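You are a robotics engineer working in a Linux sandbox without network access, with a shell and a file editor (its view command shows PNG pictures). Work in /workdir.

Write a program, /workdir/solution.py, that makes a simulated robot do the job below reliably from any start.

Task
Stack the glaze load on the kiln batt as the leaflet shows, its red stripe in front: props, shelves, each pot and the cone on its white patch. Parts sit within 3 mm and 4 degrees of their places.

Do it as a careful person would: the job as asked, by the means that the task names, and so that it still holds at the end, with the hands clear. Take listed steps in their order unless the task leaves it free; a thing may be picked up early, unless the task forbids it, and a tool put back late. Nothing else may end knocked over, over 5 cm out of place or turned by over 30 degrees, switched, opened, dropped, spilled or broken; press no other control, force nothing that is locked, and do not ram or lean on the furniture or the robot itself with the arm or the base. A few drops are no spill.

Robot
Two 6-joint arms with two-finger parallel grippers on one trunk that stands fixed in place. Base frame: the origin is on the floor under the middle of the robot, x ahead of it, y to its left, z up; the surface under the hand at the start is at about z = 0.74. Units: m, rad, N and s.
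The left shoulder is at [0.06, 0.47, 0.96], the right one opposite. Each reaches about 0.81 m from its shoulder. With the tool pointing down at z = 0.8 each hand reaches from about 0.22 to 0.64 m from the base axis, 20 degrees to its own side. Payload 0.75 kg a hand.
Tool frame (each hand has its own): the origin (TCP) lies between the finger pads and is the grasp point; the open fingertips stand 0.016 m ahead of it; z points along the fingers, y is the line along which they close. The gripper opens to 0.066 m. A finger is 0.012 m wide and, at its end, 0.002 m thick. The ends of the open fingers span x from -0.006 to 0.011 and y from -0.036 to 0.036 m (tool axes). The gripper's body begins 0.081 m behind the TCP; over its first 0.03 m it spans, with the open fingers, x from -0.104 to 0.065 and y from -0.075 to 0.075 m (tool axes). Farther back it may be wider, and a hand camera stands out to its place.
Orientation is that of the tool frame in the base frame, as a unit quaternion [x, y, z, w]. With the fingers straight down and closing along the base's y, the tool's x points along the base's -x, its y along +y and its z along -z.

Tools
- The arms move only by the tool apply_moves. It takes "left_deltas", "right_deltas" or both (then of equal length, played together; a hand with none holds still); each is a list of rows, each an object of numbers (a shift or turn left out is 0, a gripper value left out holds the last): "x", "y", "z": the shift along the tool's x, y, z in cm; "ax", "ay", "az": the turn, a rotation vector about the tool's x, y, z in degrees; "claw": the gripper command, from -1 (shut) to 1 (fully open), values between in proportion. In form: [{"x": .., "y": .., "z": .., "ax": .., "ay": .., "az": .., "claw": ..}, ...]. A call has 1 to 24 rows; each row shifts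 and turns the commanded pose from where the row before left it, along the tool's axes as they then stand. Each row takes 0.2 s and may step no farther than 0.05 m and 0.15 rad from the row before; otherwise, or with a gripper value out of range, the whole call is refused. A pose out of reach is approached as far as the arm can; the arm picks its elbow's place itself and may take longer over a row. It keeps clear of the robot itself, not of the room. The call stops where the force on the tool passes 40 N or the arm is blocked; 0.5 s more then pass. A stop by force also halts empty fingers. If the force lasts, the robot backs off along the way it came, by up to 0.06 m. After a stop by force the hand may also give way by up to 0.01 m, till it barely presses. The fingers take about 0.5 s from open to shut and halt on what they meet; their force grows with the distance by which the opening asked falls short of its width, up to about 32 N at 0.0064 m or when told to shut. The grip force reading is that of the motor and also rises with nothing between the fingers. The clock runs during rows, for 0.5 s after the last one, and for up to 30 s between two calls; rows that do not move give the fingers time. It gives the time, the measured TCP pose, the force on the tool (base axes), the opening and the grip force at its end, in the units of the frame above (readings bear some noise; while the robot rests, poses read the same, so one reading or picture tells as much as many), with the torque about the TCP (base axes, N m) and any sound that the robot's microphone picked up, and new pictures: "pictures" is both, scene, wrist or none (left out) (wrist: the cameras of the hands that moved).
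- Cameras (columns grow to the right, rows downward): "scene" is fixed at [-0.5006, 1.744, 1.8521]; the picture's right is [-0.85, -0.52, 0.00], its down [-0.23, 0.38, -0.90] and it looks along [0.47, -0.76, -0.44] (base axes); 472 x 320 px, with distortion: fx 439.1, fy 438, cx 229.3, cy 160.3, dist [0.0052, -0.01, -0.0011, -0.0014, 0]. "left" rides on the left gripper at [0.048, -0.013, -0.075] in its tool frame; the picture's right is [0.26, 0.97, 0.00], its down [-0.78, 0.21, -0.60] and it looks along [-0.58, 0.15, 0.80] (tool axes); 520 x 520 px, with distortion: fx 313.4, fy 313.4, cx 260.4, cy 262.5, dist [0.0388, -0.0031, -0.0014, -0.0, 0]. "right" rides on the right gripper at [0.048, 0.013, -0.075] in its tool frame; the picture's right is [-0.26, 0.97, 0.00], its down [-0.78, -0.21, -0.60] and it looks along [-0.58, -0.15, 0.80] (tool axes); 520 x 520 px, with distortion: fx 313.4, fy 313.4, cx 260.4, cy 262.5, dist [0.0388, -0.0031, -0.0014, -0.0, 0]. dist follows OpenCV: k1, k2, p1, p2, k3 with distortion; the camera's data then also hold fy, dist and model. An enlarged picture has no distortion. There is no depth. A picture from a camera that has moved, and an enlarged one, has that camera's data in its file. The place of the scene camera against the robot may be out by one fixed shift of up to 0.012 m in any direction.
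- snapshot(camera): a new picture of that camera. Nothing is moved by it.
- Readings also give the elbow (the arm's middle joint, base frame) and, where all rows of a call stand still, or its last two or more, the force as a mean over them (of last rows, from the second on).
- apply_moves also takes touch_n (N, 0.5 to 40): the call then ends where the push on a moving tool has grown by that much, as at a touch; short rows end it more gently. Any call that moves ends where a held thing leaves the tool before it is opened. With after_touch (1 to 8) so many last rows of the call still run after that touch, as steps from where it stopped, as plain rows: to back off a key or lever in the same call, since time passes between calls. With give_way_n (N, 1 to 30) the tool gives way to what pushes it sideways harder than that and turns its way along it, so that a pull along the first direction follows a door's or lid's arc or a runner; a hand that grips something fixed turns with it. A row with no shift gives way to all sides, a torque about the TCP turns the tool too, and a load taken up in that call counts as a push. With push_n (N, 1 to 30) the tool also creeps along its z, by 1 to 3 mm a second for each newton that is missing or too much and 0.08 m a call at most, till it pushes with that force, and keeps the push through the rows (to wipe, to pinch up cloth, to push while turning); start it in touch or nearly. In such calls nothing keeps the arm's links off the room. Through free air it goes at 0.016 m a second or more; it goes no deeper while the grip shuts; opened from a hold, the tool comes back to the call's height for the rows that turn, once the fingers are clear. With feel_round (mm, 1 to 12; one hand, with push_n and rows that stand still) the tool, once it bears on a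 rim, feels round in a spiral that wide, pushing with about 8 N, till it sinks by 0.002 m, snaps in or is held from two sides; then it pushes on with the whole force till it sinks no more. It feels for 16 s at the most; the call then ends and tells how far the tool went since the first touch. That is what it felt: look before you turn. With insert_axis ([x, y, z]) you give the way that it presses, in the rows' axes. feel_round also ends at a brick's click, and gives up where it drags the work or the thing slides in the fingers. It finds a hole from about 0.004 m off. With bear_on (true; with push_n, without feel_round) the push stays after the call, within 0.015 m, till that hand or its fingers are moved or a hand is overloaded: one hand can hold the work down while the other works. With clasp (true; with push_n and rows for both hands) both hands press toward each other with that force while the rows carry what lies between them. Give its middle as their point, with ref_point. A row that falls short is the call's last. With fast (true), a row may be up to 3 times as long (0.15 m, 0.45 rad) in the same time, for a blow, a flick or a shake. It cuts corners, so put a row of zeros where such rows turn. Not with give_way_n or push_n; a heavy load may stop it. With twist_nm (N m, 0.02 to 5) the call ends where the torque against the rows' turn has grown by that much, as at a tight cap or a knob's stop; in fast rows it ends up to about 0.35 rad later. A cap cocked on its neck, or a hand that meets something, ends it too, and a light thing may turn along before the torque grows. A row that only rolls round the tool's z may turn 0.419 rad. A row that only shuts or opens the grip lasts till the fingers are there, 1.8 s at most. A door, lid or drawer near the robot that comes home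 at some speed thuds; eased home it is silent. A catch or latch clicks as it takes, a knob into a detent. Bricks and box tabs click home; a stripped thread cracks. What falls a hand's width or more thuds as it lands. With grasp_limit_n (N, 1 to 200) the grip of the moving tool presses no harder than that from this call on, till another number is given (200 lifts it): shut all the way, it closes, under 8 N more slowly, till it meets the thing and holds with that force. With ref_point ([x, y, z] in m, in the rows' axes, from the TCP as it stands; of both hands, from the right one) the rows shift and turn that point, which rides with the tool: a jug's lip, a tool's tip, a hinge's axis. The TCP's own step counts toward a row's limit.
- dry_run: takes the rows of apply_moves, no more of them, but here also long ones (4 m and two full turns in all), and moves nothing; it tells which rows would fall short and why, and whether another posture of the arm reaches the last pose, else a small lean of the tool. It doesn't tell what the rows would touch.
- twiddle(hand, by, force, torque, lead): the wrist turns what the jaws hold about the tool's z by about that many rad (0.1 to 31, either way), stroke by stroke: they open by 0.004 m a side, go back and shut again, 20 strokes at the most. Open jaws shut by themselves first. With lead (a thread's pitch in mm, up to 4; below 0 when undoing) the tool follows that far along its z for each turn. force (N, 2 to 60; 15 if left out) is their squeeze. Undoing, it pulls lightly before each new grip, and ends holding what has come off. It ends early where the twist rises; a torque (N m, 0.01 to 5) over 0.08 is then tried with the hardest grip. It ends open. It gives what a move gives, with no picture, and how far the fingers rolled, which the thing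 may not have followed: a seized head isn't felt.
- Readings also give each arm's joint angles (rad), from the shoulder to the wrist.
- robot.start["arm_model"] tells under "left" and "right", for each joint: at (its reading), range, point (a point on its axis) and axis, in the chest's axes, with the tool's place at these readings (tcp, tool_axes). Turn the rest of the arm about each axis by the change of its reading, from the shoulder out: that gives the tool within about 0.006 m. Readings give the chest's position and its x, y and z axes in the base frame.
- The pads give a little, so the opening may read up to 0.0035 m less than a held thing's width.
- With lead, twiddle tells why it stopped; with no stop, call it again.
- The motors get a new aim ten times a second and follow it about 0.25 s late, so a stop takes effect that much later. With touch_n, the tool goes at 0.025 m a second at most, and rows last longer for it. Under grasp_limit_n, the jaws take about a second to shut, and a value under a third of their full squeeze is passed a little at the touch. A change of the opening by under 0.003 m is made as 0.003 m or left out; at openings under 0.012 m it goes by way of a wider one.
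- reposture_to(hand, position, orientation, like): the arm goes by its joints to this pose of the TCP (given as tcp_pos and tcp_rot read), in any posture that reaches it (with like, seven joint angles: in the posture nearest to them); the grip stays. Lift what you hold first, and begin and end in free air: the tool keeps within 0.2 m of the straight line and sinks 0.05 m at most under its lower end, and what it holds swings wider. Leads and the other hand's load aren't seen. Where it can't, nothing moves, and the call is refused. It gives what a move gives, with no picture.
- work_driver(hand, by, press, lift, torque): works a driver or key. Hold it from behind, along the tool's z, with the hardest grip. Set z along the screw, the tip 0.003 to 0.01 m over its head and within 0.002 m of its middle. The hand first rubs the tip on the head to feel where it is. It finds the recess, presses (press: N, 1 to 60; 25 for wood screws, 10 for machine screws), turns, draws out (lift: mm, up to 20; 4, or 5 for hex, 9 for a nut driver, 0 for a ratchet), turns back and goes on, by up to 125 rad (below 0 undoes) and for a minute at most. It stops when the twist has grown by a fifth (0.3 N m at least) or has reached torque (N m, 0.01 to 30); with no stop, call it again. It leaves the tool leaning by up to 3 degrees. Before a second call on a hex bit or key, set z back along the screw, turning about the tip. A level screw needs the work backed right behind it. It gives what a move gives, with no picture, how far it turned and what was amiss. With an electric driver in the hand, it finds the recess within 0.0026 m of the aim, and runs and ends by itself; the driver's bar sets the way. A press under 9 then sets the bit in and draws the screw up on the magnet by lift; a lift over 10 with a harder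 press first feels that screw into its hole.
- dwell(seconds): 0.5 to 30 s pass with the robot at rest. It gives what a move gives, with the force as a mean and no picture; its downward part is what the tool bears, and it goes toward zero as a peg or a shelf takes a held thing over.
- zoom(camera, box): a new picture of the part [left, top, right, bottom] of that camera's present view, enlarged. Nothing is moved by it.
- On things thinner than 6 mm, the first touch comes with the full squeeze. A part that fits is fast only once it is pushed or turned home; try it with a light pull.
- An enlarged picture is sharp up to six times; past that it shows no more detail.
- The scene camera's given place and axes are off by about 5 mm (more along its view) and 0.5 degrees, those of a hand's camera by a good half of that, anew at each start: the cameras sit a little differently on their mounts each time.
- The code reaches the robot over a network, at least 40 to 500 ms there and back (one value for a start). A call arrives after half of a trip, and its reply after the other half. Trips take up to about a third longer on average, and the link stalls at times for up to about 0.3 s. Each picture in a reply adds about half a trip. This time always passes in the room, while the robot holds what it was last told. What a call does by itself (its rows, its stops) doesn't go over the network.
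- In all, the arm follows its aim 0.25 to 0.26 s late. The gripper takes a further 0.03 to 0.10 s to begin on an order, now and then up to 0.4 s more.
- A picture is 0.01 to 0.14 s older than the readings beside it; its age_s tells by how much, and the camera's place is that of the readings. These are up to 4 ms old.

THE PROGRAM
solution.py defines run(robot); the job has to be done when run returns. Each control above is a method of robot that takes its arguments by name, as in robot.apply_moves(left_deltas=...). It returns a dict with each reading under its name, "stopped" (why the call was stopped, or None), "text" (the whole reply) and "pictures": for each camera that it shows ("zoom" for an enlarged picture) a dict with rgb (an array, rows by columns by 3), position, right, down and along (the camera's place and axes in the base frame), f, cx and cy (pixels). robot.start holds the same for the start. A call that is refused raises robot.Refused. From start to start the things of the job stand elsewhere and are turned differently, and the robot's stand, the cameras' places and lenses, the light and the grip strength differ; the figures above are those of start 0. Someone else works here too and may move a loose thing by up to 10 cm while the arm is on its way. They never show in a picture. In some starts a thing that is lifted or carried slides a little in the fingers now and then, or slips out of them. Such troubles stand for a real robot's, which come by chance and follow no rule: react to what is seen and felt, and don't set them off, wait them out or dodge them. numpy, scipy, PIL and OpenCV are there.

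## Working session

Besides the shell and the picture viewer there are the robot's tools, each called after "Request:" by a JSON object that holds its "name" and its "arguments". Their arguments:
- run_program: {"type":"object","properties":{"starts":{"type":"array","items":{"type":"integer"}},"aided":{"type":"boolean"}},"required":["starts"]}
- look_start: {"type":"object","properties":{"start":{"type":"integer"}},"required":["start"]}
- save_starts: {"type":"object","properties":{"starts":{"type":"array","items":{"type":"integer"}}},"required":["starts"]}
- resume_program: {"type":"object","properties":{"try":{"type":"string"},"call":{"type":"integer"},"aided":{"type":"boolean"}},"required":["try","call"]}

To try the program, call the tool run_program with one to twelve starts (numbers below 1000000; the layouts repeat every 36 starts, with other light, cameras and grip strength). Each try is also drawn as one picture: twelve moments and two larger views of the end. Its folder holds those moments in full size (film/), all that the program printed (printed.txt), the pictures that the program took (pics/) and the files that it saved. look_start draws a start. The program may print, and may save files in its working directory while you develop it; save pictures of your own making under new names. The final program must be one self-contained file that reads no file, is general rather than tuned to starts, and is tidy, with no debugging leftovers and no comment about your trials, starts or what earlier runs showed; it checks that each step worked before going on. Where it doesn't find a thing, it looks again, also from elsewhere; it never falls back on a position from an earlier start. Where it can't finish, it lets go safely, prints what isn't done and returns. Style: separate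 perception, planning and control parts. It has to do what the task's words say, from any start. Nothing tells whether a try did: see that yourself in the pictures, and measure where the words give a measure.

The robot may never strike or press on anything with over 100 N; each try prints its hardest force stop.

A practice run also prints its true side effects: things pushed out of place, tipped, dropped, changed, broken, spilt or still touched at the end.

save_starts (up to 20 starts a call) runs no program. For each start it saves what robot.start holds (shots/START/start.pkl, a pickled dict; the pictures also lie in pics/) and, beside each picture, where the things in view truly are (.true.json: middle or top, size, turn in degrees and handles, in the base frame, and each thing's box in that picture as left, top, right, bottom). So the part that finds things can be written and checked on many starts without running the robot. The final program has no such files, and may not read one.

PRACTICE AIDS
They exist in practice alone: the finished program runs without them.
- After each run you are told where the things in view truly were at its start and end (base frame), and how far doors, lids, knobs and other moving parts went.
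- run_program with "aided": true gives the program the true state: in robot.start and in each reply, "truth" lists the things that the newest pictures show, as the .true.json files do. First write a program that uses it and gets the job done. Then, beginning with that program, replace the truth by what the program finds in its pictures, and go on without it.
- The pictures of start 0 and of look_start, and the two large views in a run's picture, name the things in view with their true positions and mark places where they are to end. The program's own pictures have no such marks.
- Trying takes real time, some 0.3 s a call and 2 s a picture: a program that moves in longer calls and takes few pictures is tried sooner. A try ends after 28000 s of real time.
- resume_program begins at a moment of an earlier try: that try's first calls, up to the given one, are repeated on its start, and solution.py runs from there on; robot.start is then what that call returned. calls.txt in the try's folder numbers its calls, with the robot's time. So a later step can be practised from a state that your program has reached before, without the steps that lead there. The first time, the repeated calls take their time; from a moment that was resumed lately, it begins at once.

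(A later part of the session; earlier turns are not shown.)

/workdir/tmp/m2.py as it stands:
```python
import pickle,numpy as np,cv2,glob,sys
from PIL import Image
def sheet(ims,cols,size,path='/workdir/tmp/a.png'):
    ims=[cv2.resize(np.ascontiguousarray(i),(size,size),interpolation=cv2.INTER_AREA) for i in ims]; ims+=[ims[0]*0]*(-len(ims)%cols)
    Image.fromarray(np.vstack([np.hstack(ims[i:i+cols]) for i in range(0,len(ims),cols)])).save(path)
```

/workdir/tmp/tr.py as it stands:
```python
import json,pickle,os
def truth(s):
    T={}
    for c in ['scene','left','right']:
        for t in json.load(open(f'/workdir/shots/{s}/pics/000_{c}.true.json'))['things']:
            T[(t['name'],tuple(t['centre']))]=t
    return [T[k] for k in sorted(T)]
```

```bash
cd /workdir; cat src/80_job.py tmp/dev.py; cat build.sh
```

```text
class Job:
    """The leaflet's steps in their order. Before each one it puts right what has come to be wrong."""

    MOST_ACTIONS, MOST_SETBACKS = 160, 30

    def __init__(self, robot):
        self.leaflet = Leaflet()
        self.batt, self.places = self.leaflet.batt, self.leaflet.places
        self.skills = Skills(robot, self.leaflet.things)
        self.belief, self.eyes, self.planner = self.skills.belief, self.skills.eyes, self.skills.planner
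        self.hands = self.skills.hands
        self.haulage = None
        self.sited = False

    def carry_out(self):
        """Work till all is done or nothing more helps; gives the last setback in that case."""
        setbacks = []
        for _ in range(self.MOST_ACTIONS):
            try:
                self.free_hands(setbacks)
                if self.advance():
                    return None
            except Setback as setback:
                setbacks.append(setback)
                if len(setbacks) == self.MOST_SETBACKS:
                    break
        return setbacks[-1] if setbacks else "the parts didn't come near enough to their places"

    def free_hands(self, setbacks):
        for hand in self.hands.values():
            if setbacks and not hand.parked:
                self.skills.free_hand(hand, self.reserved())

    def advance(self):
        """Do the next thing that is due; True when nothing is left."""
        filled = [place for place in self.places if place.thing]
        due = next((place for place in self.places if not place.thing), None)
        in_the_way = [place for place in filled if not self.sited or due and place.covers(due)]
        doubtful = self.doubtful()
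        if not self.haulage:
            self.get_bearings()
        elif doubtful:
            self.look_again(doubtful[0])
        elif in_the_way:
            self.take_off(in_the_way[-1])
        elif not self.sited:
            self.haul()
        elif due:
            self.fill(due)
        else:
            self.inspect()
            return not self.doubtful()
        return False

    def doubtful(self):
        """The things that haven't shown where they were believed to be, or that have left their places."""
        lost = [thing for thing in self.belief.standing()
                if thing.unseen >= UNSEEN_LIMIT and not self.leaflet.shaded(thing)]
        return lost + [place.thing for place in self.places
                       if place.thing and self.leaflet.misfit(place, place.thing) > Leaflet.WORST]

    # ---- finding out how things stand

    def calibrate(self, hand):
        """Learn an arm's errors from views of the batt in different postures."""
        views = []
        for swing, lean, distance in ((0, -12, 0.3), (-50, 5, 0.26), (50, 5, 0.26), (0, 22, 0.27)):
            view = self.skills.look_at(hand, carry(self.batt.pose, BATT.middle), distance, swing * DEG, lean * DEG)
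            if view and self.eyes.sight_batt(self.batt, view):
                views.append(view)
        return views

    def get_bearings(self):
        """Calibrate both arms and find all things."""
        views = self.skills.survey()
        self.eyes.learn_wood(views)
        for view in views[::2]:
            self.eyes.calibrate_fingers(view)
        _, first = self.eyes.find_flat(self.batt, views)
        if first is None or not self.eyes.sight_batt(self.batt, first):
            raise Setback("the batt is nowhere to be seen")
        for name in HANDS:
            views += self.calibrate(self.hands[name])
        self.eyes.find_board(self.leaflet.board, views)
        self.haulage = Haulage(self.belief, self.leaflet.board, self.batt)
        for kind in self.leaflet.kinds:
            self.skills.search(kind, views)

    def look_again(self, thing):
        """Find a thing that may have moved. What stands on the batt is taken to have moved with it."""
        place = self.leaflet.place_of(thing)
        if thing is self.batt:
            before = thing.pose
            self.skills.sight(thing)
            self.sited = self.sited and self.haulage.arrived(self.haulage.state, 2.0)
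            for stacked in filter(self.leaflet.place_of, self.belief.standing()):
                stacked.pose = thing.pose @ inverse(before) @ stacked.pose
                self.belief.jostle(stacked, 2 * MM)
        elif place:
            place.thing = None
            self.skills.locate(thing, stacked=True)
            if self.leaflet.misfit(place, thing) < Leaflet.WORST:
                place.thing = thing
        else:
            self.skills.locate(thing)

    def inspect(self):
        """Look the stack over with both hands."""
        for place in self.places:
            if not self.leaflet.shaded(place.thing):
                self.belief.jostle(place.thing, 0.7 * MM)
        for hand in sorted(self.hands.values(), key=lambda hand: hand.parked):
            for swing, lean in ((-45, 0), (10, 25), (45, -5)):
                view = self.skills.look_at(hand, carry(self.batt.pose, UP * 0.08), 0.24, swing * DEG, lean * DEG)
                if view:
                    self.eyes.track_all(view)

    # ---- the batt

    def reserved(self):
        """Points of the ground that the stack needs."""
        return self.haulage.swept([]) if self.haulage else np.zeros((0, 3))

    def haul(self):
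        """One step of bringing the batt to its site."""
        if self.haulage.arrived(self.haulage.state):
            level = self.haulage.resting(self.haulage.state)
            self.belief.put(self.batt, level, upright_guess(level, 5 * MM, 3 * DEG).spread)
            for hand in sorted(self.hands.values(), key=lambda hand: hand.parked):
                self.calibrate(hand)
            self.sited = self.haulage.arrived(self.haulage.state, 1.3)
            return
        strokes, blockers = self.haulage.plan()
        if blockers:
            self.skills.locate(blockers[0])
            self.set_aside(blockers[0], self.haulage.swept(strokes))
            return
        hold = self.haulage.hold(self.planner, strokes[0]) if strokes else Transfer()
        if not hold.hand:
            self.batt.unseen = UNSEEN_LIMIT
            raise Setback("the batt can't be drawn within reach")
        self.skills.pull_batt(self.batt, hold, self.haulage.tools(strokes[0], hold.grasp))

    # ---- the load

    def set_aside(self, thing, reserved):
        """Bring a thing to where it is out of the way, upright and easy to take, or a step nearer to that."""
        plan = self.planner.setting_aside(thing, reserved)
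        if plan.hand:
            self.skills.take(self.hands[plan.hand], thing, plan.grasp)
            self.skills.set_down(self.hands[plan.hand], plan.goal)
            thing.mishaps.clear()
            return
        drawing = self.planner.drawing(thing) if thing.shape is SHELF else None
        if not drawing:
            raise Setback(f"the {thing.name} can't be taken where it is")
        self.skills.draw_shelf(thing, self.hands[drawing[0]], drawing[1])

    def take_off(self, place):
        thing = place.thing
        self.skills.locate(thing, stacked=True)
        place.thing = None
        self.set_aside(thing, self.reserved())

    def fill(self, place):
        """Bring a thing to a place and see whether it sits there."""
        thing = self.leaflet.candidate(place)
        intruder = self.leaflet.intruder(place, thing)
        if intruder:
            self.skills.locate(intruder)
            self.set_aside(intruder, self.reserved())
            return
        if thing.pose is None or self.leaflet.misfit(place, thing) > 4:
            self.skills.locate(thing)
        if not self.leaflet.sits(place, thing):
            plan = self.planner.setting_home(thing, self.leaflet.goal(place))
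            if not plan.hand:
                self.set_aside(thing, self.reserved())
                return
            self.bring_home(place, thing, plan)
            self.skills.locate(thing, stacked=True)
        if self.leaflet.sits(place, thing):
            place.thing = thing

    def bring_home(self, place, thing, plan):
        """Take a thing and set it in its place, turned as suits the way in which it has come to be held."""
        hand, bearers = self.hands[plan.hand], self.leaflet.bearers(place) or [self.batt]
        self.skills.take(hand, thing, plan.grasp)
        self.jostle_stack(place)
        goal = self.leaflet.goal(place)
        plan = self.planner.placing(hand.name, thing, inverse(thing.pose), goal, True, self.planner.obstacles())
        if not plan.hand:
            raise Setback(f"the {thing.name} is held the wrong way for its place")
        place.tries += 1
        self.skills.set_in_place(hand, lambda: self.leaflet.goal(place) @ inverse(goal) @ plan.goal, bearers)
        self.jostle_stack(place)
        thing.mishaps.clear()

    def jostle_stack(self, place):
        """Work at a place may have nudged the stack, most of all what bears that place."""
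        for thing in [self.batt, *filter(self.leaflet.place_of, self.belief.standing())]:
            self.belief.jostle(thing, (0.6 if thing in self.leaflet.bearers(place) else 0.15) * MM)

    def stand_down(self):
        """Let go of all things and take both hands away."""
        for hand in self.hands.values():
            try:
                if not hand.parked:
                    self.skills.free_hand(hand, self.reserved())
                self.skills.park(hand)
            except Setback as setback:
                print(f"The {hand.name} hand couldn't be parked: {setback}.")


def run(robot):
    job = Job(robot)
    trouble = job.carry_out()
    job.stand_down()
    if trouble:
        missing = ", ".join(place.stock[0].name for place in job.places if not place.thing)
        print(f"Not done, because {trouble}. Not in place: {missing or 'unknown'}.")
    else:
        print("The load is stacked.")

# ---------------- dev hooks
import pickle as _pk, time as _time, traceback as _tb
np.set_printoptions(suppress=True,linewidth=200,precision=1)
_D=dict(n=0,log=[],looks=[],truth={},t=0,f=None,calls=[])
def dlog(*a):
    if _D['f'] is None: _D['f']=open('dev.txt','w')
    print(f"[{_D['n']} {_D['t']:.0f}s]",*a,file=_D['f'],flush=True)
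class Rec:
    def __init__(s,r): s.r=r; s.start=r.start; s.Refused=r.Refused; s.see(r.start)
    def see(s,r):
        _D['t']=r.get('t',_D['t'])
        if r.get('truth'): _D['truth']=r['truth']
        _D['calls'].append({k:({c:{a:b for a,b in p.items() if a!='rgb'} for c,p in v.items()} if k=='pictures' else v) for k,v in r.items()})
    def __getattr__(s,k):
        def f(**kw):
            _D['n']+=1
            try: r=getattr(s.r,k)(**kw)
            except s.r.Refused as e: dlog('REFUSED',k,e); _D['calls'].append(('refused',str(e))); raise
            s.see(r)
            if r.get('stopped'): dlog('STOPPED',r['stopped'][:70])
            return r
        return f
def _wrap(cls,name,before=None,after=None):
    o=getattr(cls,name)
    def f(s,*a,**k):
        if before: before(s,*a,**k)
        r=o(s,*a,**k)
        if after: after(r,s,*a,**k)
        return r
    setattr(cls,name,f)
def _vi(r,s,*a,**k): s.n=_D['n']
_wrap(View,'__init__',after=_vi)
_om=Eyes.measure
def _ms(s,view,thing,*a,**k):
    X=None
    F=_om(s,view,thing,*a,**k); _D['looks'].append((view.n,view.hand,view.opening,thing.name,F.pose,round(F.share,2),round(F.expected),thing.holder,s.belief.arms[view.hand].mount)); _D['fit']=F; return F
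Eyes.measure=_ms
def true_of(t):
    w=t.name.split()[-1]; c=carry(t.pose,t.shape.middle)
    C=[x for x in _D['truth'] if all(v in x['name'] for v in t.name.split()) and not(w=='pot' and 'lid' in x['name'])]
    return min(C,key=lambda x:np.linalg.norm(c-x['centre'])) if C else None
def where(t):
    if t.pose is None: return t.name+' ?'
    c=carry(t.pose,t.shape.middle); x=None if t.holder else true_of(t)
    return f"{t.name} {(c*1e3).round().astype(int)} tilt{tilt_of(t.pose)/DEG:.0f} yaw{yaw_of(t.pose)/DEG:.0f}"+(f" err{(c-x['centre'])*1e3} T{x['tilt']} Y{wrap(x['yaw']+90,360):.0f}" if x else '')
_wrap(Eyes,'adopt',before=lambda s,t,g,v:_D.__setitem__('score',g.score))
_wrap(Job,'get_bearings',after=lambda r,s:[dlog('  found',where(t)) for t in s.leaflet.things])
_wrap(Setback,'__init__',before=lambda s,m:(dlog('SETBACK',m[:60]),dump()))
def _lean(g): return np.arctan2(np.hypot(*g[:2,2]),-g[2,2])*np.sign(-g[2,0]+1e-9)/DEG
_wrap(Skills,'reach_for',before=lambda s,h,t,g:dlog('reach',h.name,'lean%.0f'%_lean(g),where(t)),after=lambda r,s,h,t,g:dlog('  at grasp',(h.tool-t.pose@g)[:3,3]*1e3,'share %.2f'%_D['fit'].share,'open %.1f'%(h.opening*1e3)))
_wrap(Hand,'shut',after=lambda r,s,f:dlog('  shut %.1f'%(s.opening*1e3),s.reply[s.name+'_grasp_force']))
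def _cl(s,h,v): _D['p']=h.load.pose.copy()
def _cl2(r,s,h,v):
    d=to_twist(h.load.pose@inverse(_D['p']))
    if np.abs(d[:3]).max()>.0007 or np.abs(d[3:]).max()>DEG or _D['fit'].share<.55: dlog('  inhand',d[:3]*1e3,d[3:]/DEG,'share %.2f'%_D['fit'].share,'w %.1f'%(h.opening*1e3))
_wrap(Skills,'check_load',before=_cl,after=_cl2)
_wrap(Skills,'press_down',after=lambda r,s,h,*a,**k:dlog('  touch',(h.tool@h.load.pose-a[0])[:3,3]*1e3,h.reply[h.name+'_wrist_force']))
_wrap(Skills,'locate',after=lambda r,s,t,*a,**k:dlog('located %.2f'%_D['score'],where(t)))
_wrap(Skills,'survey',before=lambda s:dlog('SURVEY'))
_wrap(Skills,'sight',after=lambda r,s,t,*a,**k:dlog('sighted',where(t)))
_wrap(Job,'look_again',before=lambda s,t:dlog('AGAIN',t.name,t.unseen))
_wrap(Job,'set_aside',before=lambda s,t,r:dlog('ASIDE',t.name))
_wrap(Skills,'draw_shelf',before=lambda s,t,h,T:dlog('DRAW',h.name,(T[-1]-T[0])[:3,3]*1e3,'lean%.0f'%(np.arccos(-T[0][2,2])/DEG)))
_wrap(Skills,'pull_batt',before=lambda s,b,h,T:dlog('PULL to',h.goal[:3,3]*1e3,'%.0f'%(yaw_of(h.goal)/DEG)))
def _op(r,s,*a):
    if _D.pop('ld',None) is not None: dlog('  open moved',(s.tool-_D['rel'])[:3,3]*1e3)
_wrap(Hand,'open',before=lambda s,*a:_D.update(rel=s.tool,ld=s.load),after=_op)
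_wrap(Hand,'relax',before=lambda s:_D.update(rel=s.tool),after=lambda r,s:np.abs(s.tool-_D['rel'])[:3,3].max()>.0015 and dlog('  relax moved',(s.tool-_D['rel'])[:3,3]*1e3))
_wrap(Skills,'line_up',before=lambda s,*a:_D.update(n0=_D['n']),after=lambda r,s,h,g,z,*a:dlog('  lined',(h.tool@h.load.pose-g())[:3,3]*1e3,'calls',_D['n']-_D['n0']))
_wrap(Job,'__init__',after=lambda r,s,*a:_D.update(job=s))
def dump():
    J=_D.get('job')
    if J: _pk.dump(dict(things=[(t.name,t.pose,t.holder,t.mishaps) for t in J.leaflet.things],places=[J.leaflet.things.index(p.thing) if p.thing else None for p in J.places],errors={h:J.belief.arms[h].errors for h in HANDS},cov=J.belief.covariance.astype(np.float32),wood=J.eyes.wood,hands={h:(x.angles,x.opening) for h,x in J.hands.items()}),open(f"state{_D['n']}.pkl",'wb'))
def true_miss(J,place,t):
    b=true_of(J.batt); x=true_of(t)
    if not b or not x: return ''
    B=flat_pose(*b['centre'][:2],b['foot_top_z'][0],(b['yaw']+90)*DEG)
    m=carry(inverse(B),(*x['centre'][:2],x['foot_top_z'][0]))*1e3-place.spot
    return f"TRUE {m} T{x['tilt']} Y{wrap(x['yaw']-b['yaw'],360):.0f}"
def report(J,place,t):
    m=inverse(J.batt.pose@pose(np.array(place.spot)*MM))@t.pose
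    return f"{t.name} {m[:3,3]*1e3} tilt{tilt_of(m)/DEG:.1f} yaw{yaw_of(m)/DEG:.1f} fit{J.leaflet.misfit(place,t):.2f} "+true_miss(J,place,t)
def _sits(r,s,place,t):
    if s.misfit(place,t)<5 and _D.get('ls')!=_D['n']: dlog('SITS' if r else 'OFF',report(_D['job'],place,t)); _D['ls']=_D['n']
_wrap(Leaflet,'sits',after=_sits)
def _insp(r,s):
    dlog('INSPECT')
    for p in s.places: dlog('   end',report(s,p,p.thing),p.thing.unseen)
_wrap(Job,'inspect',after=_insp)
def dev_end():
    _pk.dump((_D['calls'],_D['looks']),open('dev.pkl','wb')); dlog('cpu',_time.process_time())
_run=run
def run(robot):
    try: _run(Rec(robot))
    except Exception: dlog(_tb.format_exc()); print('CRASH')
    dev_end()
#!/bin/sh
# ./build.sh -> tmp/lib.py only ; ./build.sh final -> solution.py ; ./build.sh FILE -> solution.py + FILE appended
cd /workdir; cat src/*.py > tmp/lib.py
if [ "$1" = final ]; then cp tmp/lib.py solution.py; elif [ -n "$1" ]; then cat tmp/lib.py "$@" > solution.py; fi
```

```bash
cd /workdir; for s in 80 83 88 96 100 78 94 105; do echo == $s; grep -c . runs/015_start$s/dev.txt; grep -E "SETBACK|STOPPED|REFUSED|OFF|SURVEY|AGAIN|cpu|Traceback" runs/015_start$s/dev.txt | cut -c1-150 | awk '{k=$3 $4 $5 $6 $7; if(k!=p)print; p=k}' | head -30; done; ls runs/015_start105 runs/015_start76; du -sh runs
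```

```text
== 80
301
[2 2s] SURVEY
[49 156s] AGAIN green cup 3
[76 219s] AGAIN pink cup 3
[93 253s] AGAIN batt 3
[411 930s] AGAIN half shelf 3
[454 1064s] SETBACK the half shelf can't be taken where it is
[460 1083s] AGAIN half shelf 3
[524 1273s] STOPPED stopped in row 6 (right hand): the held thing left the tool; the comma
[525 1274s] SETBACK the right arm stopped short: stopped in row 6 (right hand): 
[529 1280s] AGAIN blue vase 3
[586 1417s] AGAIN yellow vase 3
[614 1489s] OFF yellow vase [0.4 0.3 0.4] tilt0.2 yaw61.7 fit0.57 TRUE [ 0.5  1.6 -0. ] T0 Y162
[659 1598s] OFF ink pot [-0.8 -0.8  0.1] tilt0.1 yaw14.7 fit0.44 TRUE [-0.5 -0.6 -0. ] T0 Y2
[706 1713s] OFF cone [ 0.2 -0.6 -0.1] tilt0.2 yaw3.4 fit0.84 TRUE [ 0.5 -0.6 -0. ] T0 Y4
[746 1804s] AGAIN lid 3
[781 1908s] cpu 120.356977446
== 83
210
[2 2s] SURVEY
[30 116s] SETBACK the pink cup isn't where it was
[53 168s] AGAIN pink cup 3
[71 211s] AGAIN batt 3
[269 707s] OFF green cup [ 0.2 -1.8 -0.3] tilt0.0 yaw11.9 fit0.61 TRUE [ 0.  -1.6  0. ] T0 Y141
[392 1024s] AGAIN blue vase 3
[441 1181s] AGAIN yellow vase 3
[559 1515s] cpu 116.640226199
== 88
259
[2 2s] SURVEY
[44 166s] AGAIN green cup 3
[51 191s] SETBACK something is in the way to the batt
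[83 262s] AGAIN batt 3
[349 858s] AGAIN green cup 3
[379 932s] OFF green cup [-0.8  2.1 -0.4] tilt0.1 yaw-11.1 fit0.76 TRUE [-1.   1.6  0. ] T0 Y-63
[415 1022s] STOPPED stopped in row 6 (right hand): the held thing left the tool; the comma
[416 1023s] SETBACK the right arm stopped short: stopped in row 6 (right hand): 
[418 1026s] AGAIN pink cup 3
[423 1045s] AGAIN blue vase 3
[453 1145s] AGAIN pink cup 3
[514 1306s] AGAIN half shelf 3
[616 1576s] SETBACK the cone is held the wrong way for its place
[635 1605s] AGAIN cone 3
[688 1767s] cpu 122.864492925
== 96
221
[2 2s] SURVEY
[39 141s] AGAIN batt 3
[63 192s] SETBACK something is in the way to the batt
[74 216s] SETBACK the left hand can't reach there
[77 220s] AGAIN batt 3
[82 236s] SETBACK there is no clear way for the left hand
[98 263s] AGAIN batt 3
[267 672s] SETBACK the pink cup isn't where it was
[356 896s] SETBACK the blue vase isn't where it was
[375 944s] OFF blue vase [1.2 0.7 0.5] tilt0.3 yaw-2.9 fit0.61 TRUE [ 1.  1. -0.] T0 Y114
[505 1265s] AGAIN blue vase 0
[515 1311s] cpu 103.186485162
== 100
257
[2 2s] SURVEY
[46 154s] AGAIN pink cup 3
[53 176s] SETBACK something is in the way to the batt
[71 211s] AGAIN batt 3
[195 487s] STOPPED stopped in row 6 (left hand): the held thing left the tool; the comman
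[196 489s] SETBACK the left arm stopped short: stopped in row 6 (left hand): th
[198 492s] AGAIN prop 3
[205 522s] SURVEY
[217 560s] AGAIN prop 6
[295 751s] AGAIN prop 3
[307 787s] SETBACK the prop sits in the fingers in an unknown way
[327 814s] AGAIN prop 3
[412 1023s] SETBACK the half shelf has slid in the fingers
[424 1040s] AGAIN half shelf 3
[476 1167s] OFF half shelf [ 1.2 -1.9  3.7] tilt2.7 yaw179.7 fit1.55 TRUE [ 0.9 -2.8  0. ] T3 Y0
[535 1299s] OFF blue vase [1.4 1.  0.6] tilt0.3 yaw31.6 fit0.59 TRUE [ 1.1  0.8 -0. ] T0 Y-77
[584 1424s] OFF yellow vase [2.5 1.4 0.5] tilt0.3 yaw58.9 fit0.97 TRUE [ 2.   1.7 -0. ] T0 Y121
[683 1689s] cpu 119.540146692
== 78
132
[2 2s] SURVEY
[50 209s] AGAIN batt 3
[57 227s] SETBACK something is in the way to the batt
[89 295s] AGAIN batt 3
[220 599s] SURVEY
[236 659s] SETBACK the prop is nowhere to be seen
[236 659s] SURVEY
[253 720s] SETBACK the prop is nowhere to be seen
[253 720s] SURVEY
[270 784s] SETBACK the prop is nowhere to be seen
[270 784s] SURVEY
[286 840s] SETBACK the prop is nowhere to be seen
[286 840s] SURVEY
[303 905s] SETBACK the prop is nowhere to be seen
[303 905s] SURVEY
[322 978s] SETBACK the prop is nowhere to be seen
[322 978s] SURVEY
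[338 1039s] SETBACK the prop is nowhere to be seen
[338 1039s] SURVEY
[355 1103s] SETBACK the prop is nowhere to be seen
[355 1103s] SURVEY
[371 1167s] SETBACK the prop is nowhere to be seen
[371 1167s] SURVEY
[386 1227s] SETBACK the prop is nowhere to be seen
[386 1227s] SURVEY
[403 1294s] SETBACK the prop is nowhere to be seen
[403 1294s] SURVEY
[419 1357s] SETBACK the prop is nowhere to be seen
[419 1357s] SURVEY
[435 1418s] SETBACK the prop is nowhere to be seen
== 94
166
[2 2s] SURVEY
[57 172s] AGAIN green cup 3
[59 178s] SETBACK there is no clear way for the left hand
[63 189s] SETBACK something is in the way to the batt
[65 193s] SETBACK there is no clear way for the left hand
[76 216s] SETBACK the left hand can't reach there
[78 219s] AGAIN batt 3
[84 245s] SETBACK there is no clear way for the left hand
[88 256s] SETBACK the batt isn't where it was
[104 288s] AGAIN batt 3
[108 301s] AGAIN prop 4
[125 333s] AGAIN batt 3
[132 351s] SETBACK something is in the way to the batt
[147 385s] SETBACK there is no clear way for the left hand
[151 393s] SETBACK something is in the way to the batt
[177 448s] SETBACK the left arm stopped short: out of reach
[180 452s] AGAIN batt 3
[184 463s] SETBACK there is no clear way for the left hand
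[199 490s] AGAIN batt 3
[221 536s] AGAIN prop 3
[236 602s] SETBACK the prop can't be taken where it is
[236 602s] AGAIN green cup 3
[238 613s] AGAIN prop 5
[266 681s] AGAIN prop 3
[271 701s] SETBACK the prop can't be taken where it is
[278 741s] cpu 110.851712333
== 105
1
[2 2s] SURVEY
runs/015_start105:
calls.txt
dev.txt
film
film.png
pics
printed.txt
solution.py

runs/015_start76:
dev.txt
pics
printed.txt
solution.py
1.8G	runs
```

```bash
cd /workdir; sed -n 1,200p runs/015_start94/dev.txt | cut -c1-150 | grep -v "SETBACK the prop can't\|ASIDE prop" | head -120; cat runs/015_start105/printed.txt runs/015_start76/printed.txt; tail -3 runs/015_start105/calls.txt | cut -c1-200
```

```text
[2 2s] SURVEY
[33 121s]   found ware board [573 -50 746] tilt0 yaw0 err[-2.  0.  0.] T0 Y0
[33 121s]   found batt [500 -47 763] tilt0 yaw0 err[-4.7  2.9 -0.3] T0 Y0
[33 121s]   found half shelf [528 193 757] tilt0 yaw-180 err[-6.7  2.9 -0.2] T0 Y0
[33 121s]   found half shelf [619 194 757] tilt0 yaw-180 err[-6.5  3.5 -0.1] T0 Y0
[33 121s]   found green cup [375  25 762] tilt0 yaw-8 err[-5.4  2.1 -0.2] T0 Y74
[33 121s]   found pink cup [ 352 -265  762] tilt0 yaw15 err[-3.8  1.7 -0. ] T0 Y21
[33 121s]   found blue vase [ 395 -360  775] tilt0 yaw3 err[-3.2  1.5  0.2] T0 Y-45
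[33 121s]   found yellow vase [ 559 -460  776] tilt0 yaw14 err[-2.3  2.7  0.9] T0 Y96
[33 121s]   found ink pot [ 543 -207  769] tilt0 yaw-15 err[-4.   3.1  0.2] T0 Y0
[33 121s]   found cone [ 448 -473  747] tilt108 yaw-171 err[-1.5  3.6 -3.5] T99 Y99
[33 121s]   found lid [ 624 -294  765] tilt0 yaw-2 err[-2.1  3.5 -0.4] T0 Y162
[33 121s]   found prop [448 223 784] tilt0 yaw2 err[-6.9  2.5 -0.3] T0 Y0
[33 121s]   found prop [453 325 784] tilt0 yaw-0 err[-7.7  2.5 -0.2] T0 Y-73
[33 121s]   found prop [449 103 784] tilt0 yaw-5 err[-6.   2.6 -0.4] T0 Y0
[33 121s]   found prop [469 152 784] tilt0 yaw8 err[-6.4  2.8 -0.2] T0 Y-28
[35 134s] located 0.79 green cup [374  25 762] tilt0 yaw2 err[-5.6  2.2  0.1] T0 Y74
[35 134s] ASIDE green cup
[35 134s] reach left lean0 green cup [374  25 762] tilt0 yaw2 err[-5.6  2.2  0.1] T0 Y74
[39 144s]   at grasp [ 0.9 -0.9  1.2] share 0.76 open 66.0
[40 146s]   shut 49.3 18.0
[54 167s]   touch [ 0.8  0.4 -0.7] [0.6, 0.2, 4.5]
[56 170s]   open moved [ 0.4 -0.1  0.2]
[57 172s] AGAIN green cup 3
[59 178s] located 0.79 green cup [332 200 762] tilt0 yaw-11 err[-6.3  1.7 -0.1] T0 Y82
[59 178s] PULL to [437.5 -61.7 752. ] -18
[59 178s] reach left lean7 batt [500 -47 763] tilt0 yaw0 err[-4.6  3.  -0.3] T0 Y0
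[59 178s] SETBACK there is no clear way for the left hand
[59 178s] PULL to [437.5 -61.7 752. ] -18
[59 178s] reach left lean-7 batt [500 -47 763] tilt0 yaw0 err[-4.6  3.  -0.3] T0 Y0
[59 178s] SETBACK there is no clear way for the left hand
[59 178s] PULL to [437.5 -61.7 752. ] -18
[59 178s] reach left lean-7 batt [500 -47 763] tilt0 yaw0 err[-4.6  3.  -0.3] T0 Y0
[59 178s] SETBACK there is no clear way for the left hand
[59 178s] PULL to [437.5 -61.7 752. ] -18
[59 178s] reach left lean-7 batt [500 -47 763] tilt0 yaw0 err[-4.6  3.  -0.3] T0 Y0
[59 178s] SETBACK there is no clear way for the left hand
[59 178s] PULL to [437.5 -61.7 752. ] -18
[59 178s] reach left lean7 batt [500 -47 763] tilt0 yaw0 err[-4.6  3.  -0.3] T0 Y0
[59 178s] SETBACK there is no clear way for the left hand
[59 178s] PULL to [437.5 -61.7 752. ] -18
[59 178s] reach left lean7 batt [500 -47 763] tilt0 yaw0 err[-4.6  3.  -0.3] T0 Y0
[59 178s] SETBACK there is no clear way for the left hand
[59 178s] PULL to [437.5 -61.7 752. ] -18
[59 178s] reach left lean-7 batt [500 -47 763] tilt0 yaw0 err[-4.6  3.  -0.3] T0 Y0
[59 178s] SETBACK there is no clear way for the left hand
[59 178s] PULL to [437.5 -61.7 752. ] -18
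[59 178s] reach left lean-7 batt [500 -47 763] tilt0 yaw0 err[-4.6  3.  -0.3] T0 Y0
[59 178s] SETBACK there is no clear way for the left hand
[59 178s] PULL to [437.5 -61.7 752. ] -18
[59 178s] reach left lean35 batt [500 -47 763] tilt0 yaw0 err[-4.6  3.  -0.3] T0 Y0
[63 189s] SETBACK something is in the way to the batt
[64 192s] PULL to [437.4 -61.5 752. ] -18
[64 192s] reach left lean35 batt [500 -47 763] tilt0 yaw0 err[-4.7  3.2 -0.3] T0 Y0
[65 193s] SETBACK there is no clear way for the left hand
[66 195s] PULL to [437.4 -61.5 752. ] -18
[66 195s] reach left lean-35 batt [500 -47 763] tilt0 yaw0 err[-4.7  3.2 -0.3] T0 Y0
[66 195s] SETBACK there is no clear way for the left hand
[66 195s] PULL to [437.4 -61.5 752. ] -18
[66 195s] reach left lean-35 batt [500 -47 763] tilt0 yaw0 err[-4.7  3.2 -0.3] T0 Y0
[66 195s] SETBACK there is no clear way for the left hand
[66 195s] PULL to [437.4 -61.5 752. ] -18
[66 195s] reach left lean35 batt [500 -47 763] tilt0 yaw0 err[-4.7  3.2 -0.3] T0 Y0
[66 195s] SETBACK there is no clear way for the left hand
[66 195s] PULL to [437.4 -61.5 752. ] -18
[66 195s] reach left lean-35 batt [500 -47 763] tilt0 yaw0 err[-4.7  3.2 -0.3] T0 Y0
[73 212s]   at grasp [-0.8  0.8  0.5] share 0.88 open 27.9
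[74 213s]   shut 11.8 25.7
[76 216s] SETBACK the left hand can't reach there
[78 219s] AGAIN batt 3
[82 238s] sighted batt [451 -14 763] tilt0 yaw-23 err[-4.9  2.4 -0.4] T0 Y-24
[82 238s] PULL to [402.2 -39.9 749.8] -2
[82 238s] reach left lean42 batt [451 -14 763] tilt0 yaw-23 err[-4.9  2.4 -0.4] T0 Y-24
[84 245s] SETBACK there is no clear way for the left hand
[84 245s] PULL to [402.2 -39.9 749.8] -2
[84 245s] reach left lean42 batt [451 -14 763] tilt0 yaw-23 err[-4.9  2.4 -0.4] T0 Y-24
[88 256s] SETBACK the batt isn't where it was
[89 258s] PULL to [401.7 -40.2 749.8] -2
[89 258s] reach left lean-42 batt [451 -14 763] tilt0 yaw-23 err[-4.4  4.1 -0.3] T0 Y-23
[94 272s]   at grasp [ 1.4 -0.1  0.8] share 0.88 open 19.2
[95 274s]   shut 11.5 25.8
[104 288s] AGAIN batt 3
[108 301s] sighted batt [400 -46 760] tilt8 yaw-3 err[-4.9  1.7 -0.6] T8 Y-3
[108 301s] AGAIN prop 4
[110 309s] located 0.67 prop [432 125 765] tilt90 yaw-27 err[-5.6  2.6 -0.6] T89 Y62
[110 309s] PULL to [340.7  -4.  746.3] 11
[110 309s] reach left lean-7 batt [400 -46 760] tilt8 yaw-3 err[-4.9  1.7 -0.6] T8 Y-3
[115 319s]   at grasp [-0.7  1.  -0.2] share 0.81 open 27.9
[116 320s]   shut 11.5 25.7
[125 333s] AGAIN batt 3
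[128 343s] sighted batt [338  -6 756] tilt5 yaw9 err[-4.6  1.3 -0.6] T5 Y9
[128 343s] PULL to [317.1   9.2 740. ] 5
[128 343s] reach left lean7 batt [338  -6 756] tilt5 yaw9 err[-4.6  1.3 -0.6] T5 Y9
[132 351s] SETBACK something is in the way to the batt
[133 352s] PULL to [316.8   9.7 740. ] 4
[133 352s] reach left lean-7 batt [338  -5 757] tilt5 yaw9 err[-4.9  1.9 -0.3] T4 Y9
[139 367s] SETBACK something is in the way to the batt
[140 369s] PULL to [317.4  -0.4 740. ] 2
[140 369s] reach left lean-7 batt [338  -5 757] tilt5 yaw9 err[-4.6  1.8 -0. ] T4 Y9
[145 382s] SETBACK something is in the way to the batt
[146 383s] PULL to [317.2  -0.8 740. ] 2
[146 383s] reach left lean7 batt [338  -6 757] tilt4 yaw9 err[-4.8  1.4 -0.1] T4 Y9
[147 385s] SETBACK there is no clear way for the left hand
[147 385s] PULL to [317.2  -0.8 740. ] 2
[147 385s] reach left lean7 batt [338  -6 757] tilt4 yaw9 err[-4.8  1.4 -0.1] T4 Y9
[151 393s] SETBACK something is in the way to the batt
[152 395s] PULL to [317.5  -0.8 740. ] 2
[152 395s] reach left lean-7 batt [339  -6 757] tilt4 yaw9 err[-4.5  1.3 -0.1] T4 Y9
[158 410s] SETBACK something is in the way to the batt
[159 411s] PULL to [317.2  -1.3 740. ] 2
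[159 411s] reach left lean-7 batt [338  -6 757] tilt4 yaw9 err[-4.8  0.9 -0.3] T4 Y9
[164 424s] SETBACK something is in the way to the batt
[165 425s] PULL to [319.4 -19.7 740. ] 3
[165 425s] reach left lean-14 batt [338  -6 757] tilt4 yaw9 err[-4.7  1.4 -0.3] T4 Y9
[172 441s]   at grasp [-0.6 -0.4  0.5] share 0.78 open 18.6
[173 443s]   shut 11.8 26.1
[177 448s] SETBACK the left arm stopped short: out of reach
[180 452s] AGAIN batt 3
[184 463s] sighted batt [336  -9 756] tilt5 yaw8 err[-5.1  2.  -0.5] T5 Y7
[184 463s] PULL to [315.2  -4.1 740. ] 1
26 92.8 s apply_moves
27 99.5 s apply_moves
28 103.9 s apply_moves
```

View /workdir/runs/015_start94/film.png

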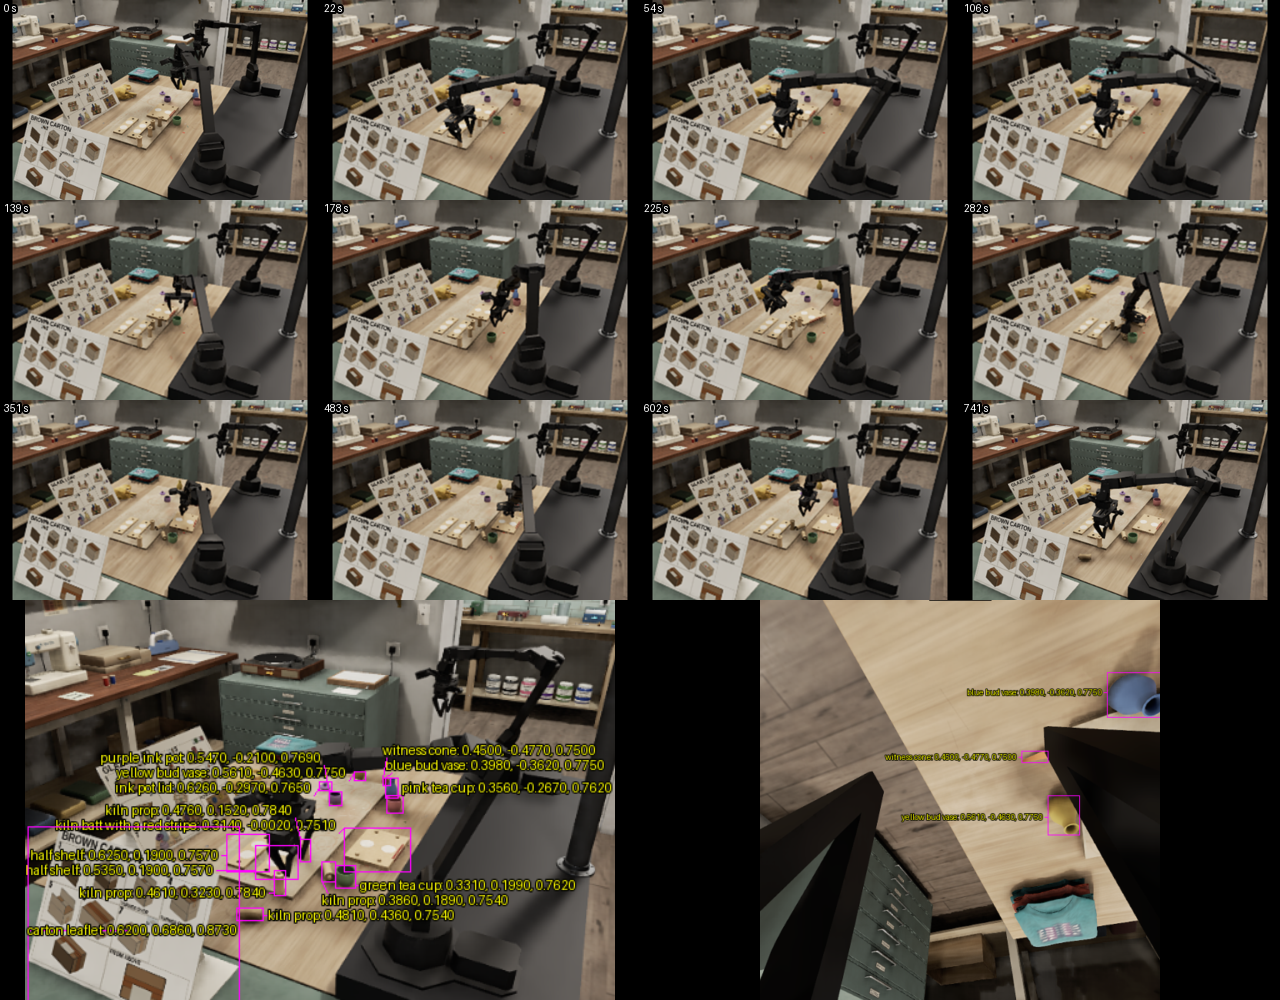

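```bash
cd /workdir; sed -n 121,200p runs/015_start94/dev.txt | cut -c1-150; cat tmp/calls.py; cat tmp/t7.py | head -30; cat tmp/looks.py; ls runs/015_start94
```

```text
[184 463s] reach left lean28 batt [336  -9 756] tilt5 yaw8 err[-5.1  2.  -0.5] T5 Y7
[184 463s] SETBACK there is no clear way for the left hand
[184 463s] PULL to [315.2  -4.1 740. ] 1
[184 463s] reach left lean35 batt [336  -9 756] tilt5 yaw8 err[-5.1  2.  -0.5] T5 Y7
[189 475s]   at grasp [ 0.6 -0.8  0.4] share 0.72 open 27.9
[190 476s]   shut 11.5 25.7
[199 490s] AGAIN batt 3
[202 499s] sighted batt [318  -3 750] tilt0 yaw3 err[-5.2  2.  -1.3] T0 Y2
[202 499s] PULL to [308.   -0.9 740. ] -1
[202 499s] reach right lean0 batt [318  -3 750] tilt0 yaw3 err[-5.2  2.  -1.3] T0 Y2
[208 515s]   at grasp [-0.6 -0.6 -0.7] share 0.76 open 27.9
[209 516s]   shut 11.5 25.8
[218 528s] AGAIN batt 3
[221 536s] sighted batt [308  -1 750] tilt0 yaw-1 err[-6.2  1.4 -1.2] T0 Y-1
[221 536s] AGAIN prop 3
[224 550s] located 0.77 prop [383 185 754] tilt91 yaw161 err[-2.5 -4.1 -0.5] T89 Y124
[236 602s] located 0.58 prop [435 132 765] tilt90 yaw160 err[-2.6  9.6 -1.4] T89 Y62
[236 602s] ASIDE prop
[236 602s] SETBACK the prop can't be taken where it is
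[236 602s] AGAIN green cup 3
[238 613s] located 0.79 green cup [324 201 762] tilt0 yaw-10 err[-7.1  1.7 -0. ] T0 Y82
[238 613s] AGAIN prop 5
[240 622s] located 0.55 prop [469 155 784] tilt0 yaw-5 err[-6.5  2.8 -0.3] T0 Y-34
[242 632s] located 0.65 prop [433 125 764] tilt94 yaw24 err[-5.   3.3 -2.5] T89 Y62
[242 632s] ASIDE prop
[242 632s] reach left lean90 prop [433 125 764] tilt94 yaw24 err[-5.   3.3 -2.5] T89 Y62
[247 647s]   at grasp [-1.   0.5 -0. ] share 0.62 open 40.3
[248 648s]   shut 25.7 26.0
[249 651s]   inhand [ 1.3  0.1 -3.2] [ 0.2 -4.6  0.8] share 0.74 w 25.7
[262 674s]   touch [ 2.5  0.  -0.8] [2.3, 0.6, 10.2]
[264 677s]   open moved [ 1.4 -1.7  1.1]
[266 681s] AGAIN prop 3
[269 690s] located 0.71 prop [474 440 752] tilt88 yaw-31 err[-7.3  4.1 -1.8] T89 Y-154
[271 701s] located 0.74 prop [380 191 753] tilt91 yaw31 err[-6.   2.  -1.1] T89 Y124
[271 701s] ASIDE prop
[271 701s] SETBACK the prop can't be taken where it is
[273 712s] located 0.71 prop [380 191 752] tilt93 yaw-33 err[-5.5  1.6 -2.3] T89 Y124
[273 712s] ASIDE prop
[273 712s] SETBACK the prop can't be taken where it is
[275 723s] located 0.70 prop [380 191 752] tilt92 yaw-56 err[-5.7  1.7 -2. ] T89 Y124
[275 723s] ASIDE prop
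[275 723s] SETBACK the prop can't be taken where it is
[277 734s] located 0.71 prop [380 191 752] tilt92 yaw6 err[-5.8  1.6 -2. ] T89 Y124
[277 734s] ASIDE prop
[277 734s] SETBACK the prop can't be taken where it is
[278 741s] cpu 110.851712333
import sys,pickle,numpy as np
C,L=pickle.load(open(f'/workdir/runs/{sys.argv[1]}/dev.pkl','rb')); h=sys.argv[2]
for a,b in zip(sys.argv[3::2],sys.argv[4::2]):
    for i in range(int(a),int(b)+1):
        c=C[i]
        if isinstance(c,dict): print(i,round(c['t']),(np.array(c[h+'_tcp_pos'])*1e3).round(1),c[h+'_wrist_force'],c[h+'_gripper_width'],'P' if c.get('pictures') else '')
    print()
# Monte Carlo: a thing dropped anywhere near the stack; can it be planned home?
from t3 import *
import copy
def world(s):
    S=pickle.load(open(f'/workdir/shots/{s}/start.pkl','rb')); Lf=Leaflet(); B=Belief(S,Lf.things); T=[t for t in truth(s) if 'leaf' not in t['name']]
    for x in Lf.things:
        c=[t for t in T if all(w in t['name'] for w in x.name.split()) and not(x.name=='ink pot' and 'lid' in t['name'])]
        if not c: continue
        t=c[0]; T.remove(t)
        if t['tilt']<5: P=tpose(t)
        else:
            R=turn('z',t['yaw']*DEG)@turn('y',t['tilt']*DEG); P=pose(t['centre']-R@x.shape.middle,R)
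        B.put(x,P,upright_guess(P).spread)
    return S,Lf,B,Planner(B)
def routes(P,x,p):
    tool=x.pose@p.grasp; park=P.posture(p.hand,pose((.29,.55*(1 if p.hand=='left' else -1),1.02),tool_rotation(0)))
    if P.route(p.hand,park,backed(tool,.06),WIDEST,None) is None: return 'noway-in'
    up=P.drawn_in(p.hand,shifted(tool,UP*.035)); old=x.pose; x.pose,x.holder=inverse(p.grasp),p.hand
    r=P.route(p.hand,up,shifted(p.goal,UP*.02)@p.grasp,.04,x); x.pose,x.holder=old,None
    return 'noway-out' if r is None else ''
if __name__=='__main__':
  rng=np.random.default_rng(int(sys.argv[1]))
  for it in range(int(sys.argv[2])):
    S,Lf,B,P=world(int(rng.integers(36)))
    if Lf.board.pose is None or Lf.batt.pose is None: continue
    H=Haulage(B,Lf.board,Lf.batt); Lf.batt.pose=H.resting(H.site); k=rng.choice([0,1,2,3,4,5,8,9,10,11,12])
    if any(t.pose is None for t in Lf.things):
        for t in Lf.things:
            if t.pose is None: t.pose=flat_pose(.7,-.6,.74)
    for pl in Lf.places[:k]: t=Lf.candidate(pl); t.pose=Lf.goal(pl); pl.thing=t
import sys,pickle
C,L=pickle.load(open(f'/workdir/runs/{sys.argv[1]}/dev.pkl','rb'))
a,b=int(sys.argv[3]),int(sys.argv[4])
print([(l[0],l[1][0],l[5],l[6]) for l in L if sys.argv[2] in l[3] and a<=l[0]<=b])
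calls.txt
dev.pkl
dev.txt
film
film.png
pics
printed.txt
solution.py
state132.pkl
state139.pkl
state145.pkl
state147.pkl
state151.pkl
state158.pkl
state164.pkl
state177.pkl
state184.pkl
state236.pkl
state271.pkl
state273.pkl
state275.pkl
state277.pkl
state59.pkl
state63.pkl
state65.pkl
state66.pkl
state76.pkl
state84.pkl
state88.pkl
```

```bash
cd /workdir; cat tmp/t3.py | head -20; cat tmp/dbg.py; python3 tmp/calls.py 015_start94 left 59 64 129 133 134 139 140 145 173 178; python3 tmp/calls.py 015_start88 left 47 52;  python3 tmp/calls.py 015_start88 right 47 52 | head -0
```

```text
from dbg import *
def make():
    return [Thing('board',BOARD),Thing('batt',BATT),Thing('shelf',SHELF),Thing('shelf',SHELF)]+[Thing(n,shape_of(n),glaze_of(n)) for n in('green cup','pink cup','blue vase','yellow vase','purple pot','lid','cone','prop','prop','prop','prop')]
def report(th,s):
    T=[t for t in truth(s) if 'leaf' not in t['name']]; o=[]
    for x in th:
        if x.pose is None: o.append(x.name+':MISSING'); continue
        c=carry(x.pose,x.shape.middle); cand=[t for t in T if all(w in t['name'] for w in x.name.split())]
        if not cand: continue
        t=min(cand,key=lambda t:np.linalg.norm(c-t['centre'])); e=(c-t['centre'])*1e3; dt=tilt_of(x.pose)/DEG-t['tilt']
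        dy=wrap(yaw_of(x.pose)-(t['yaw']+90)*DEG,np.pi if x.name in('shelf','board') else 2*np.pi)/DEG if x.name in('cone','batt','shelf','board') and t['tilt']<5 else 0
        if np.linalg.norm(e[:2])>20 or abs(e[2])>2.5 or abs(dt)>4 or abs(dy)>3: o.append(f'{x.name}:{e.round(0)} tilt{dt:.0f} yaw{dy:.0f}')
    return o
SC=[]
_ad=Eyes.adopt
def ad(self,t,g,v): SC.append(f'{t.name[:3]}{g.score:.2f}'); _ad(self,t,g,v)
Eyes.adopt=ad
if __name__=='__main__':
  for s in [int(a) for a in sys.argv[1:]] or (4,6,8,9,11,13,22,24,30,33):
    S,V=load(s); th=make(); B=Belief(S,th); E=Eyes(B); t0=time.time(); SC.clear(); board,batt=th[:2]
import sys; sys.path.insert(0,'/workdir/tmp')
from lib import *
from m2 import sheet
import pickle,time
np.set_printoptions(suppress=True,linewidth=200,precision=2)
def given(p):
    R=Rotation.from_matrix(np.array([p['right'],p['down'],p['along']]).T).as_matrix(); return pose(p['position'],R)
def overlay(f,placed,img=None,scale=1,reach=2,crop=None):
    im=cv2.resize(f.view.rgb,None,fx=scale,fy=scale,interpolation=cv2.INTER_CUBIC) if img is None else img
    pts,k,px,n=f.expected_edges(placed)
    if len(px):
        o,c=f.search(px,n,k,reach)
        for p,oo,cc in zip(px,o,c):
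            cv2.circle(im,tuple((((p+.5)*scale-.5)*8).round().astype(int).tolist()),8,(0,255,0) if cc>.4 and abs(oo)<1.2 else (255,0,0),-1,shift=3)
    if crop and len(px):
        c=((px.min(0)+px.max(0))/2*scale).astype(int); r=int(np.ptp(px,axis=0).max()*scale*crop/2)+8
        im=cv2.copyMakeBorder(im,r,r,r,r,0)[c[1]:c[1]+2*r,c[0]:c[0]+2*r]
    return im
GL=dict(green='green',pink='pink',blue='blue',yellow='yellow',purple='purple',lid='purple',cone='orange')
SH=dict(cup=CUP,vase=VASE,lid=LID,pot=INK_POT,cone=CONE,prop=PROP,shelf=SHELF,batt=BATT,board=BOARD)
def shape_of(n): return [v for k,v in SH.items() if k in n][0]
def glaze_of(n): return ([v for k,v in GL.items() if k in n]+[None])[0]
from tr import truth
def load(s,run='010'):
    S,L,T=pickle.load(open(f'/workdir/runs/{run}_start{s}/log.pkl','rb'))
    K={h:Kinematics(S['arm_model'][h],np.array(S['chest position'])) for h in HANDS}
    V=[]
    for h,tag,r in [(h,'start',S) for h in HANDS]+L:
        if h in r['pictures']: v=View(r['pictures'][h],h,K[h].read(r,h),r[h+'_gripper_width']); v.tag=tag; V.append(v)
    return S,V
def tpose(t): return flat_pose(*t['centre'][:2],t['foot_top_z'][0],(t['yaw']+90)*DEG)
59 178 [302.1 190.1 874.6] [2.8, -3.3, -0.9] 0.066 P
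60 184 [ 446.1 -101.2  824.7] [-2.9, 4.4, 0.6] 0.066 P
61 186 [ 457.1 -117.3  798.5] [-3.6, 5.9, 1.5] 0.066 P
62 188 [ 456.8 -117.5  798.4] [-3.3, 3.2, 0.7] 0.0279 
63 189 [ 457.1 -117.7  788.3] [-4.2, 7.2, 4.0] 0.0279 
64 192 [ 449.1 -106.8  803.1] [5.9, -9.7, -3.0] 0.0279 

129 346 [367.6 -72.6 823.9] [-4.3, 7.0, 1.0] 0.0657 P
130 347 [369.7 -66.1 791.9] [5.0, -11.8, -1.8] 0.0657 P
131 349 [370.2 -66.2 792.1] [5.2, -10.7, -1.6] 0.0276 
132 351 [372.1 -65.4 785.7] [4.8, -10.6, -2.7] 0.0276 
133 352 [368.  -63.8 802.6] [3.2, -5.2, -2.4] 0.0276 

134 354 [367.9 -63.6 805.7] [-0.4, 0.6, -2.2] 0.0657 
135 360 [364.4 -74.9 820.9] [-4.2, 5.3, 0.3] 0.0657 
136 362 [362.8 -77.6 827.7] [-3.4, 6.0, 1.0] 0.0657 P
137 364 [363.9 -69.  794.8] [5.7, -11.3, -2.6] 0.0657 P
138 366 [363.6 -68.6 794.5] [5.7, -10.8, -2.6] 0.0276 
139 367 [368.5 -69.6 794.2] [2.8, -7.1, -0.8] 0.0276 

140 369 [363.8 -67.5 807.2] [4.1, -7.0, -2.3] 0.0276 
141 371 [363.9 -67.6 808.7] [2.8, -5.7, -3.2] 0.0657 
142 375 [353.1 -42.6 820. ] [-1.8, 1.9, 0.6] 0.0657 P
143 378 [355.1 -42.1 792.2] [-3.0, 5.8, -0.1] 0.0657 P
144 379 [356.3 -43.7 797.9] [-5.0, 8.2, 1.2] 0.0276 
145 382 [355.9 -39.4 781.2] [2.4, -4.9, 0.4] 0.0276 

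173 443 [306.9 -92.7 775.5] [1.6, -2.7, 2.5] 0.0118 
174 444 [306.6 -94.9 774.6] [-0.3, 0.3, 3.2] 0.0118 
175 446 [306.1 -94.9 774.6] [5.3, -7.5, 3.7] 0.0118 
176 447 [305.5 -94.7 774.6] [5.9, -6.3, 4.4] 0.0118 
177 448 [302.9 -95.2 774.8] [1.1, 1.3, -0.5] 0.0118 
178 449 [302.9 -95.  774.8] [-0.4, 1.4, -0.8] 0.0118 

47 179 [ 288.6  537.8 1023.9] [-0.1, -0.1, 1.8] 0.066 
48 185 [425.3  13.2 820.7] [-6.3, 6.5, 0.4] 0.066 P
49 187 [424.7  10.1 796.9] [-6.2, 7.3, 0.6] 0.066 P
50 189 [424.7  10.  796.8] [-2.7, 3.5, 0.4] 0.028 
51 191 [424.9   9.5 790. ] [-7.2, 7.5, 1.0] 0.028 
52 193 [426.9   9.4 808.5] [2.7, -3.3, -2.5] 0.028 
Exception ignored on flushing sys.stdout:
BrokenPipeError: [Errno 32] Broken pipe
```

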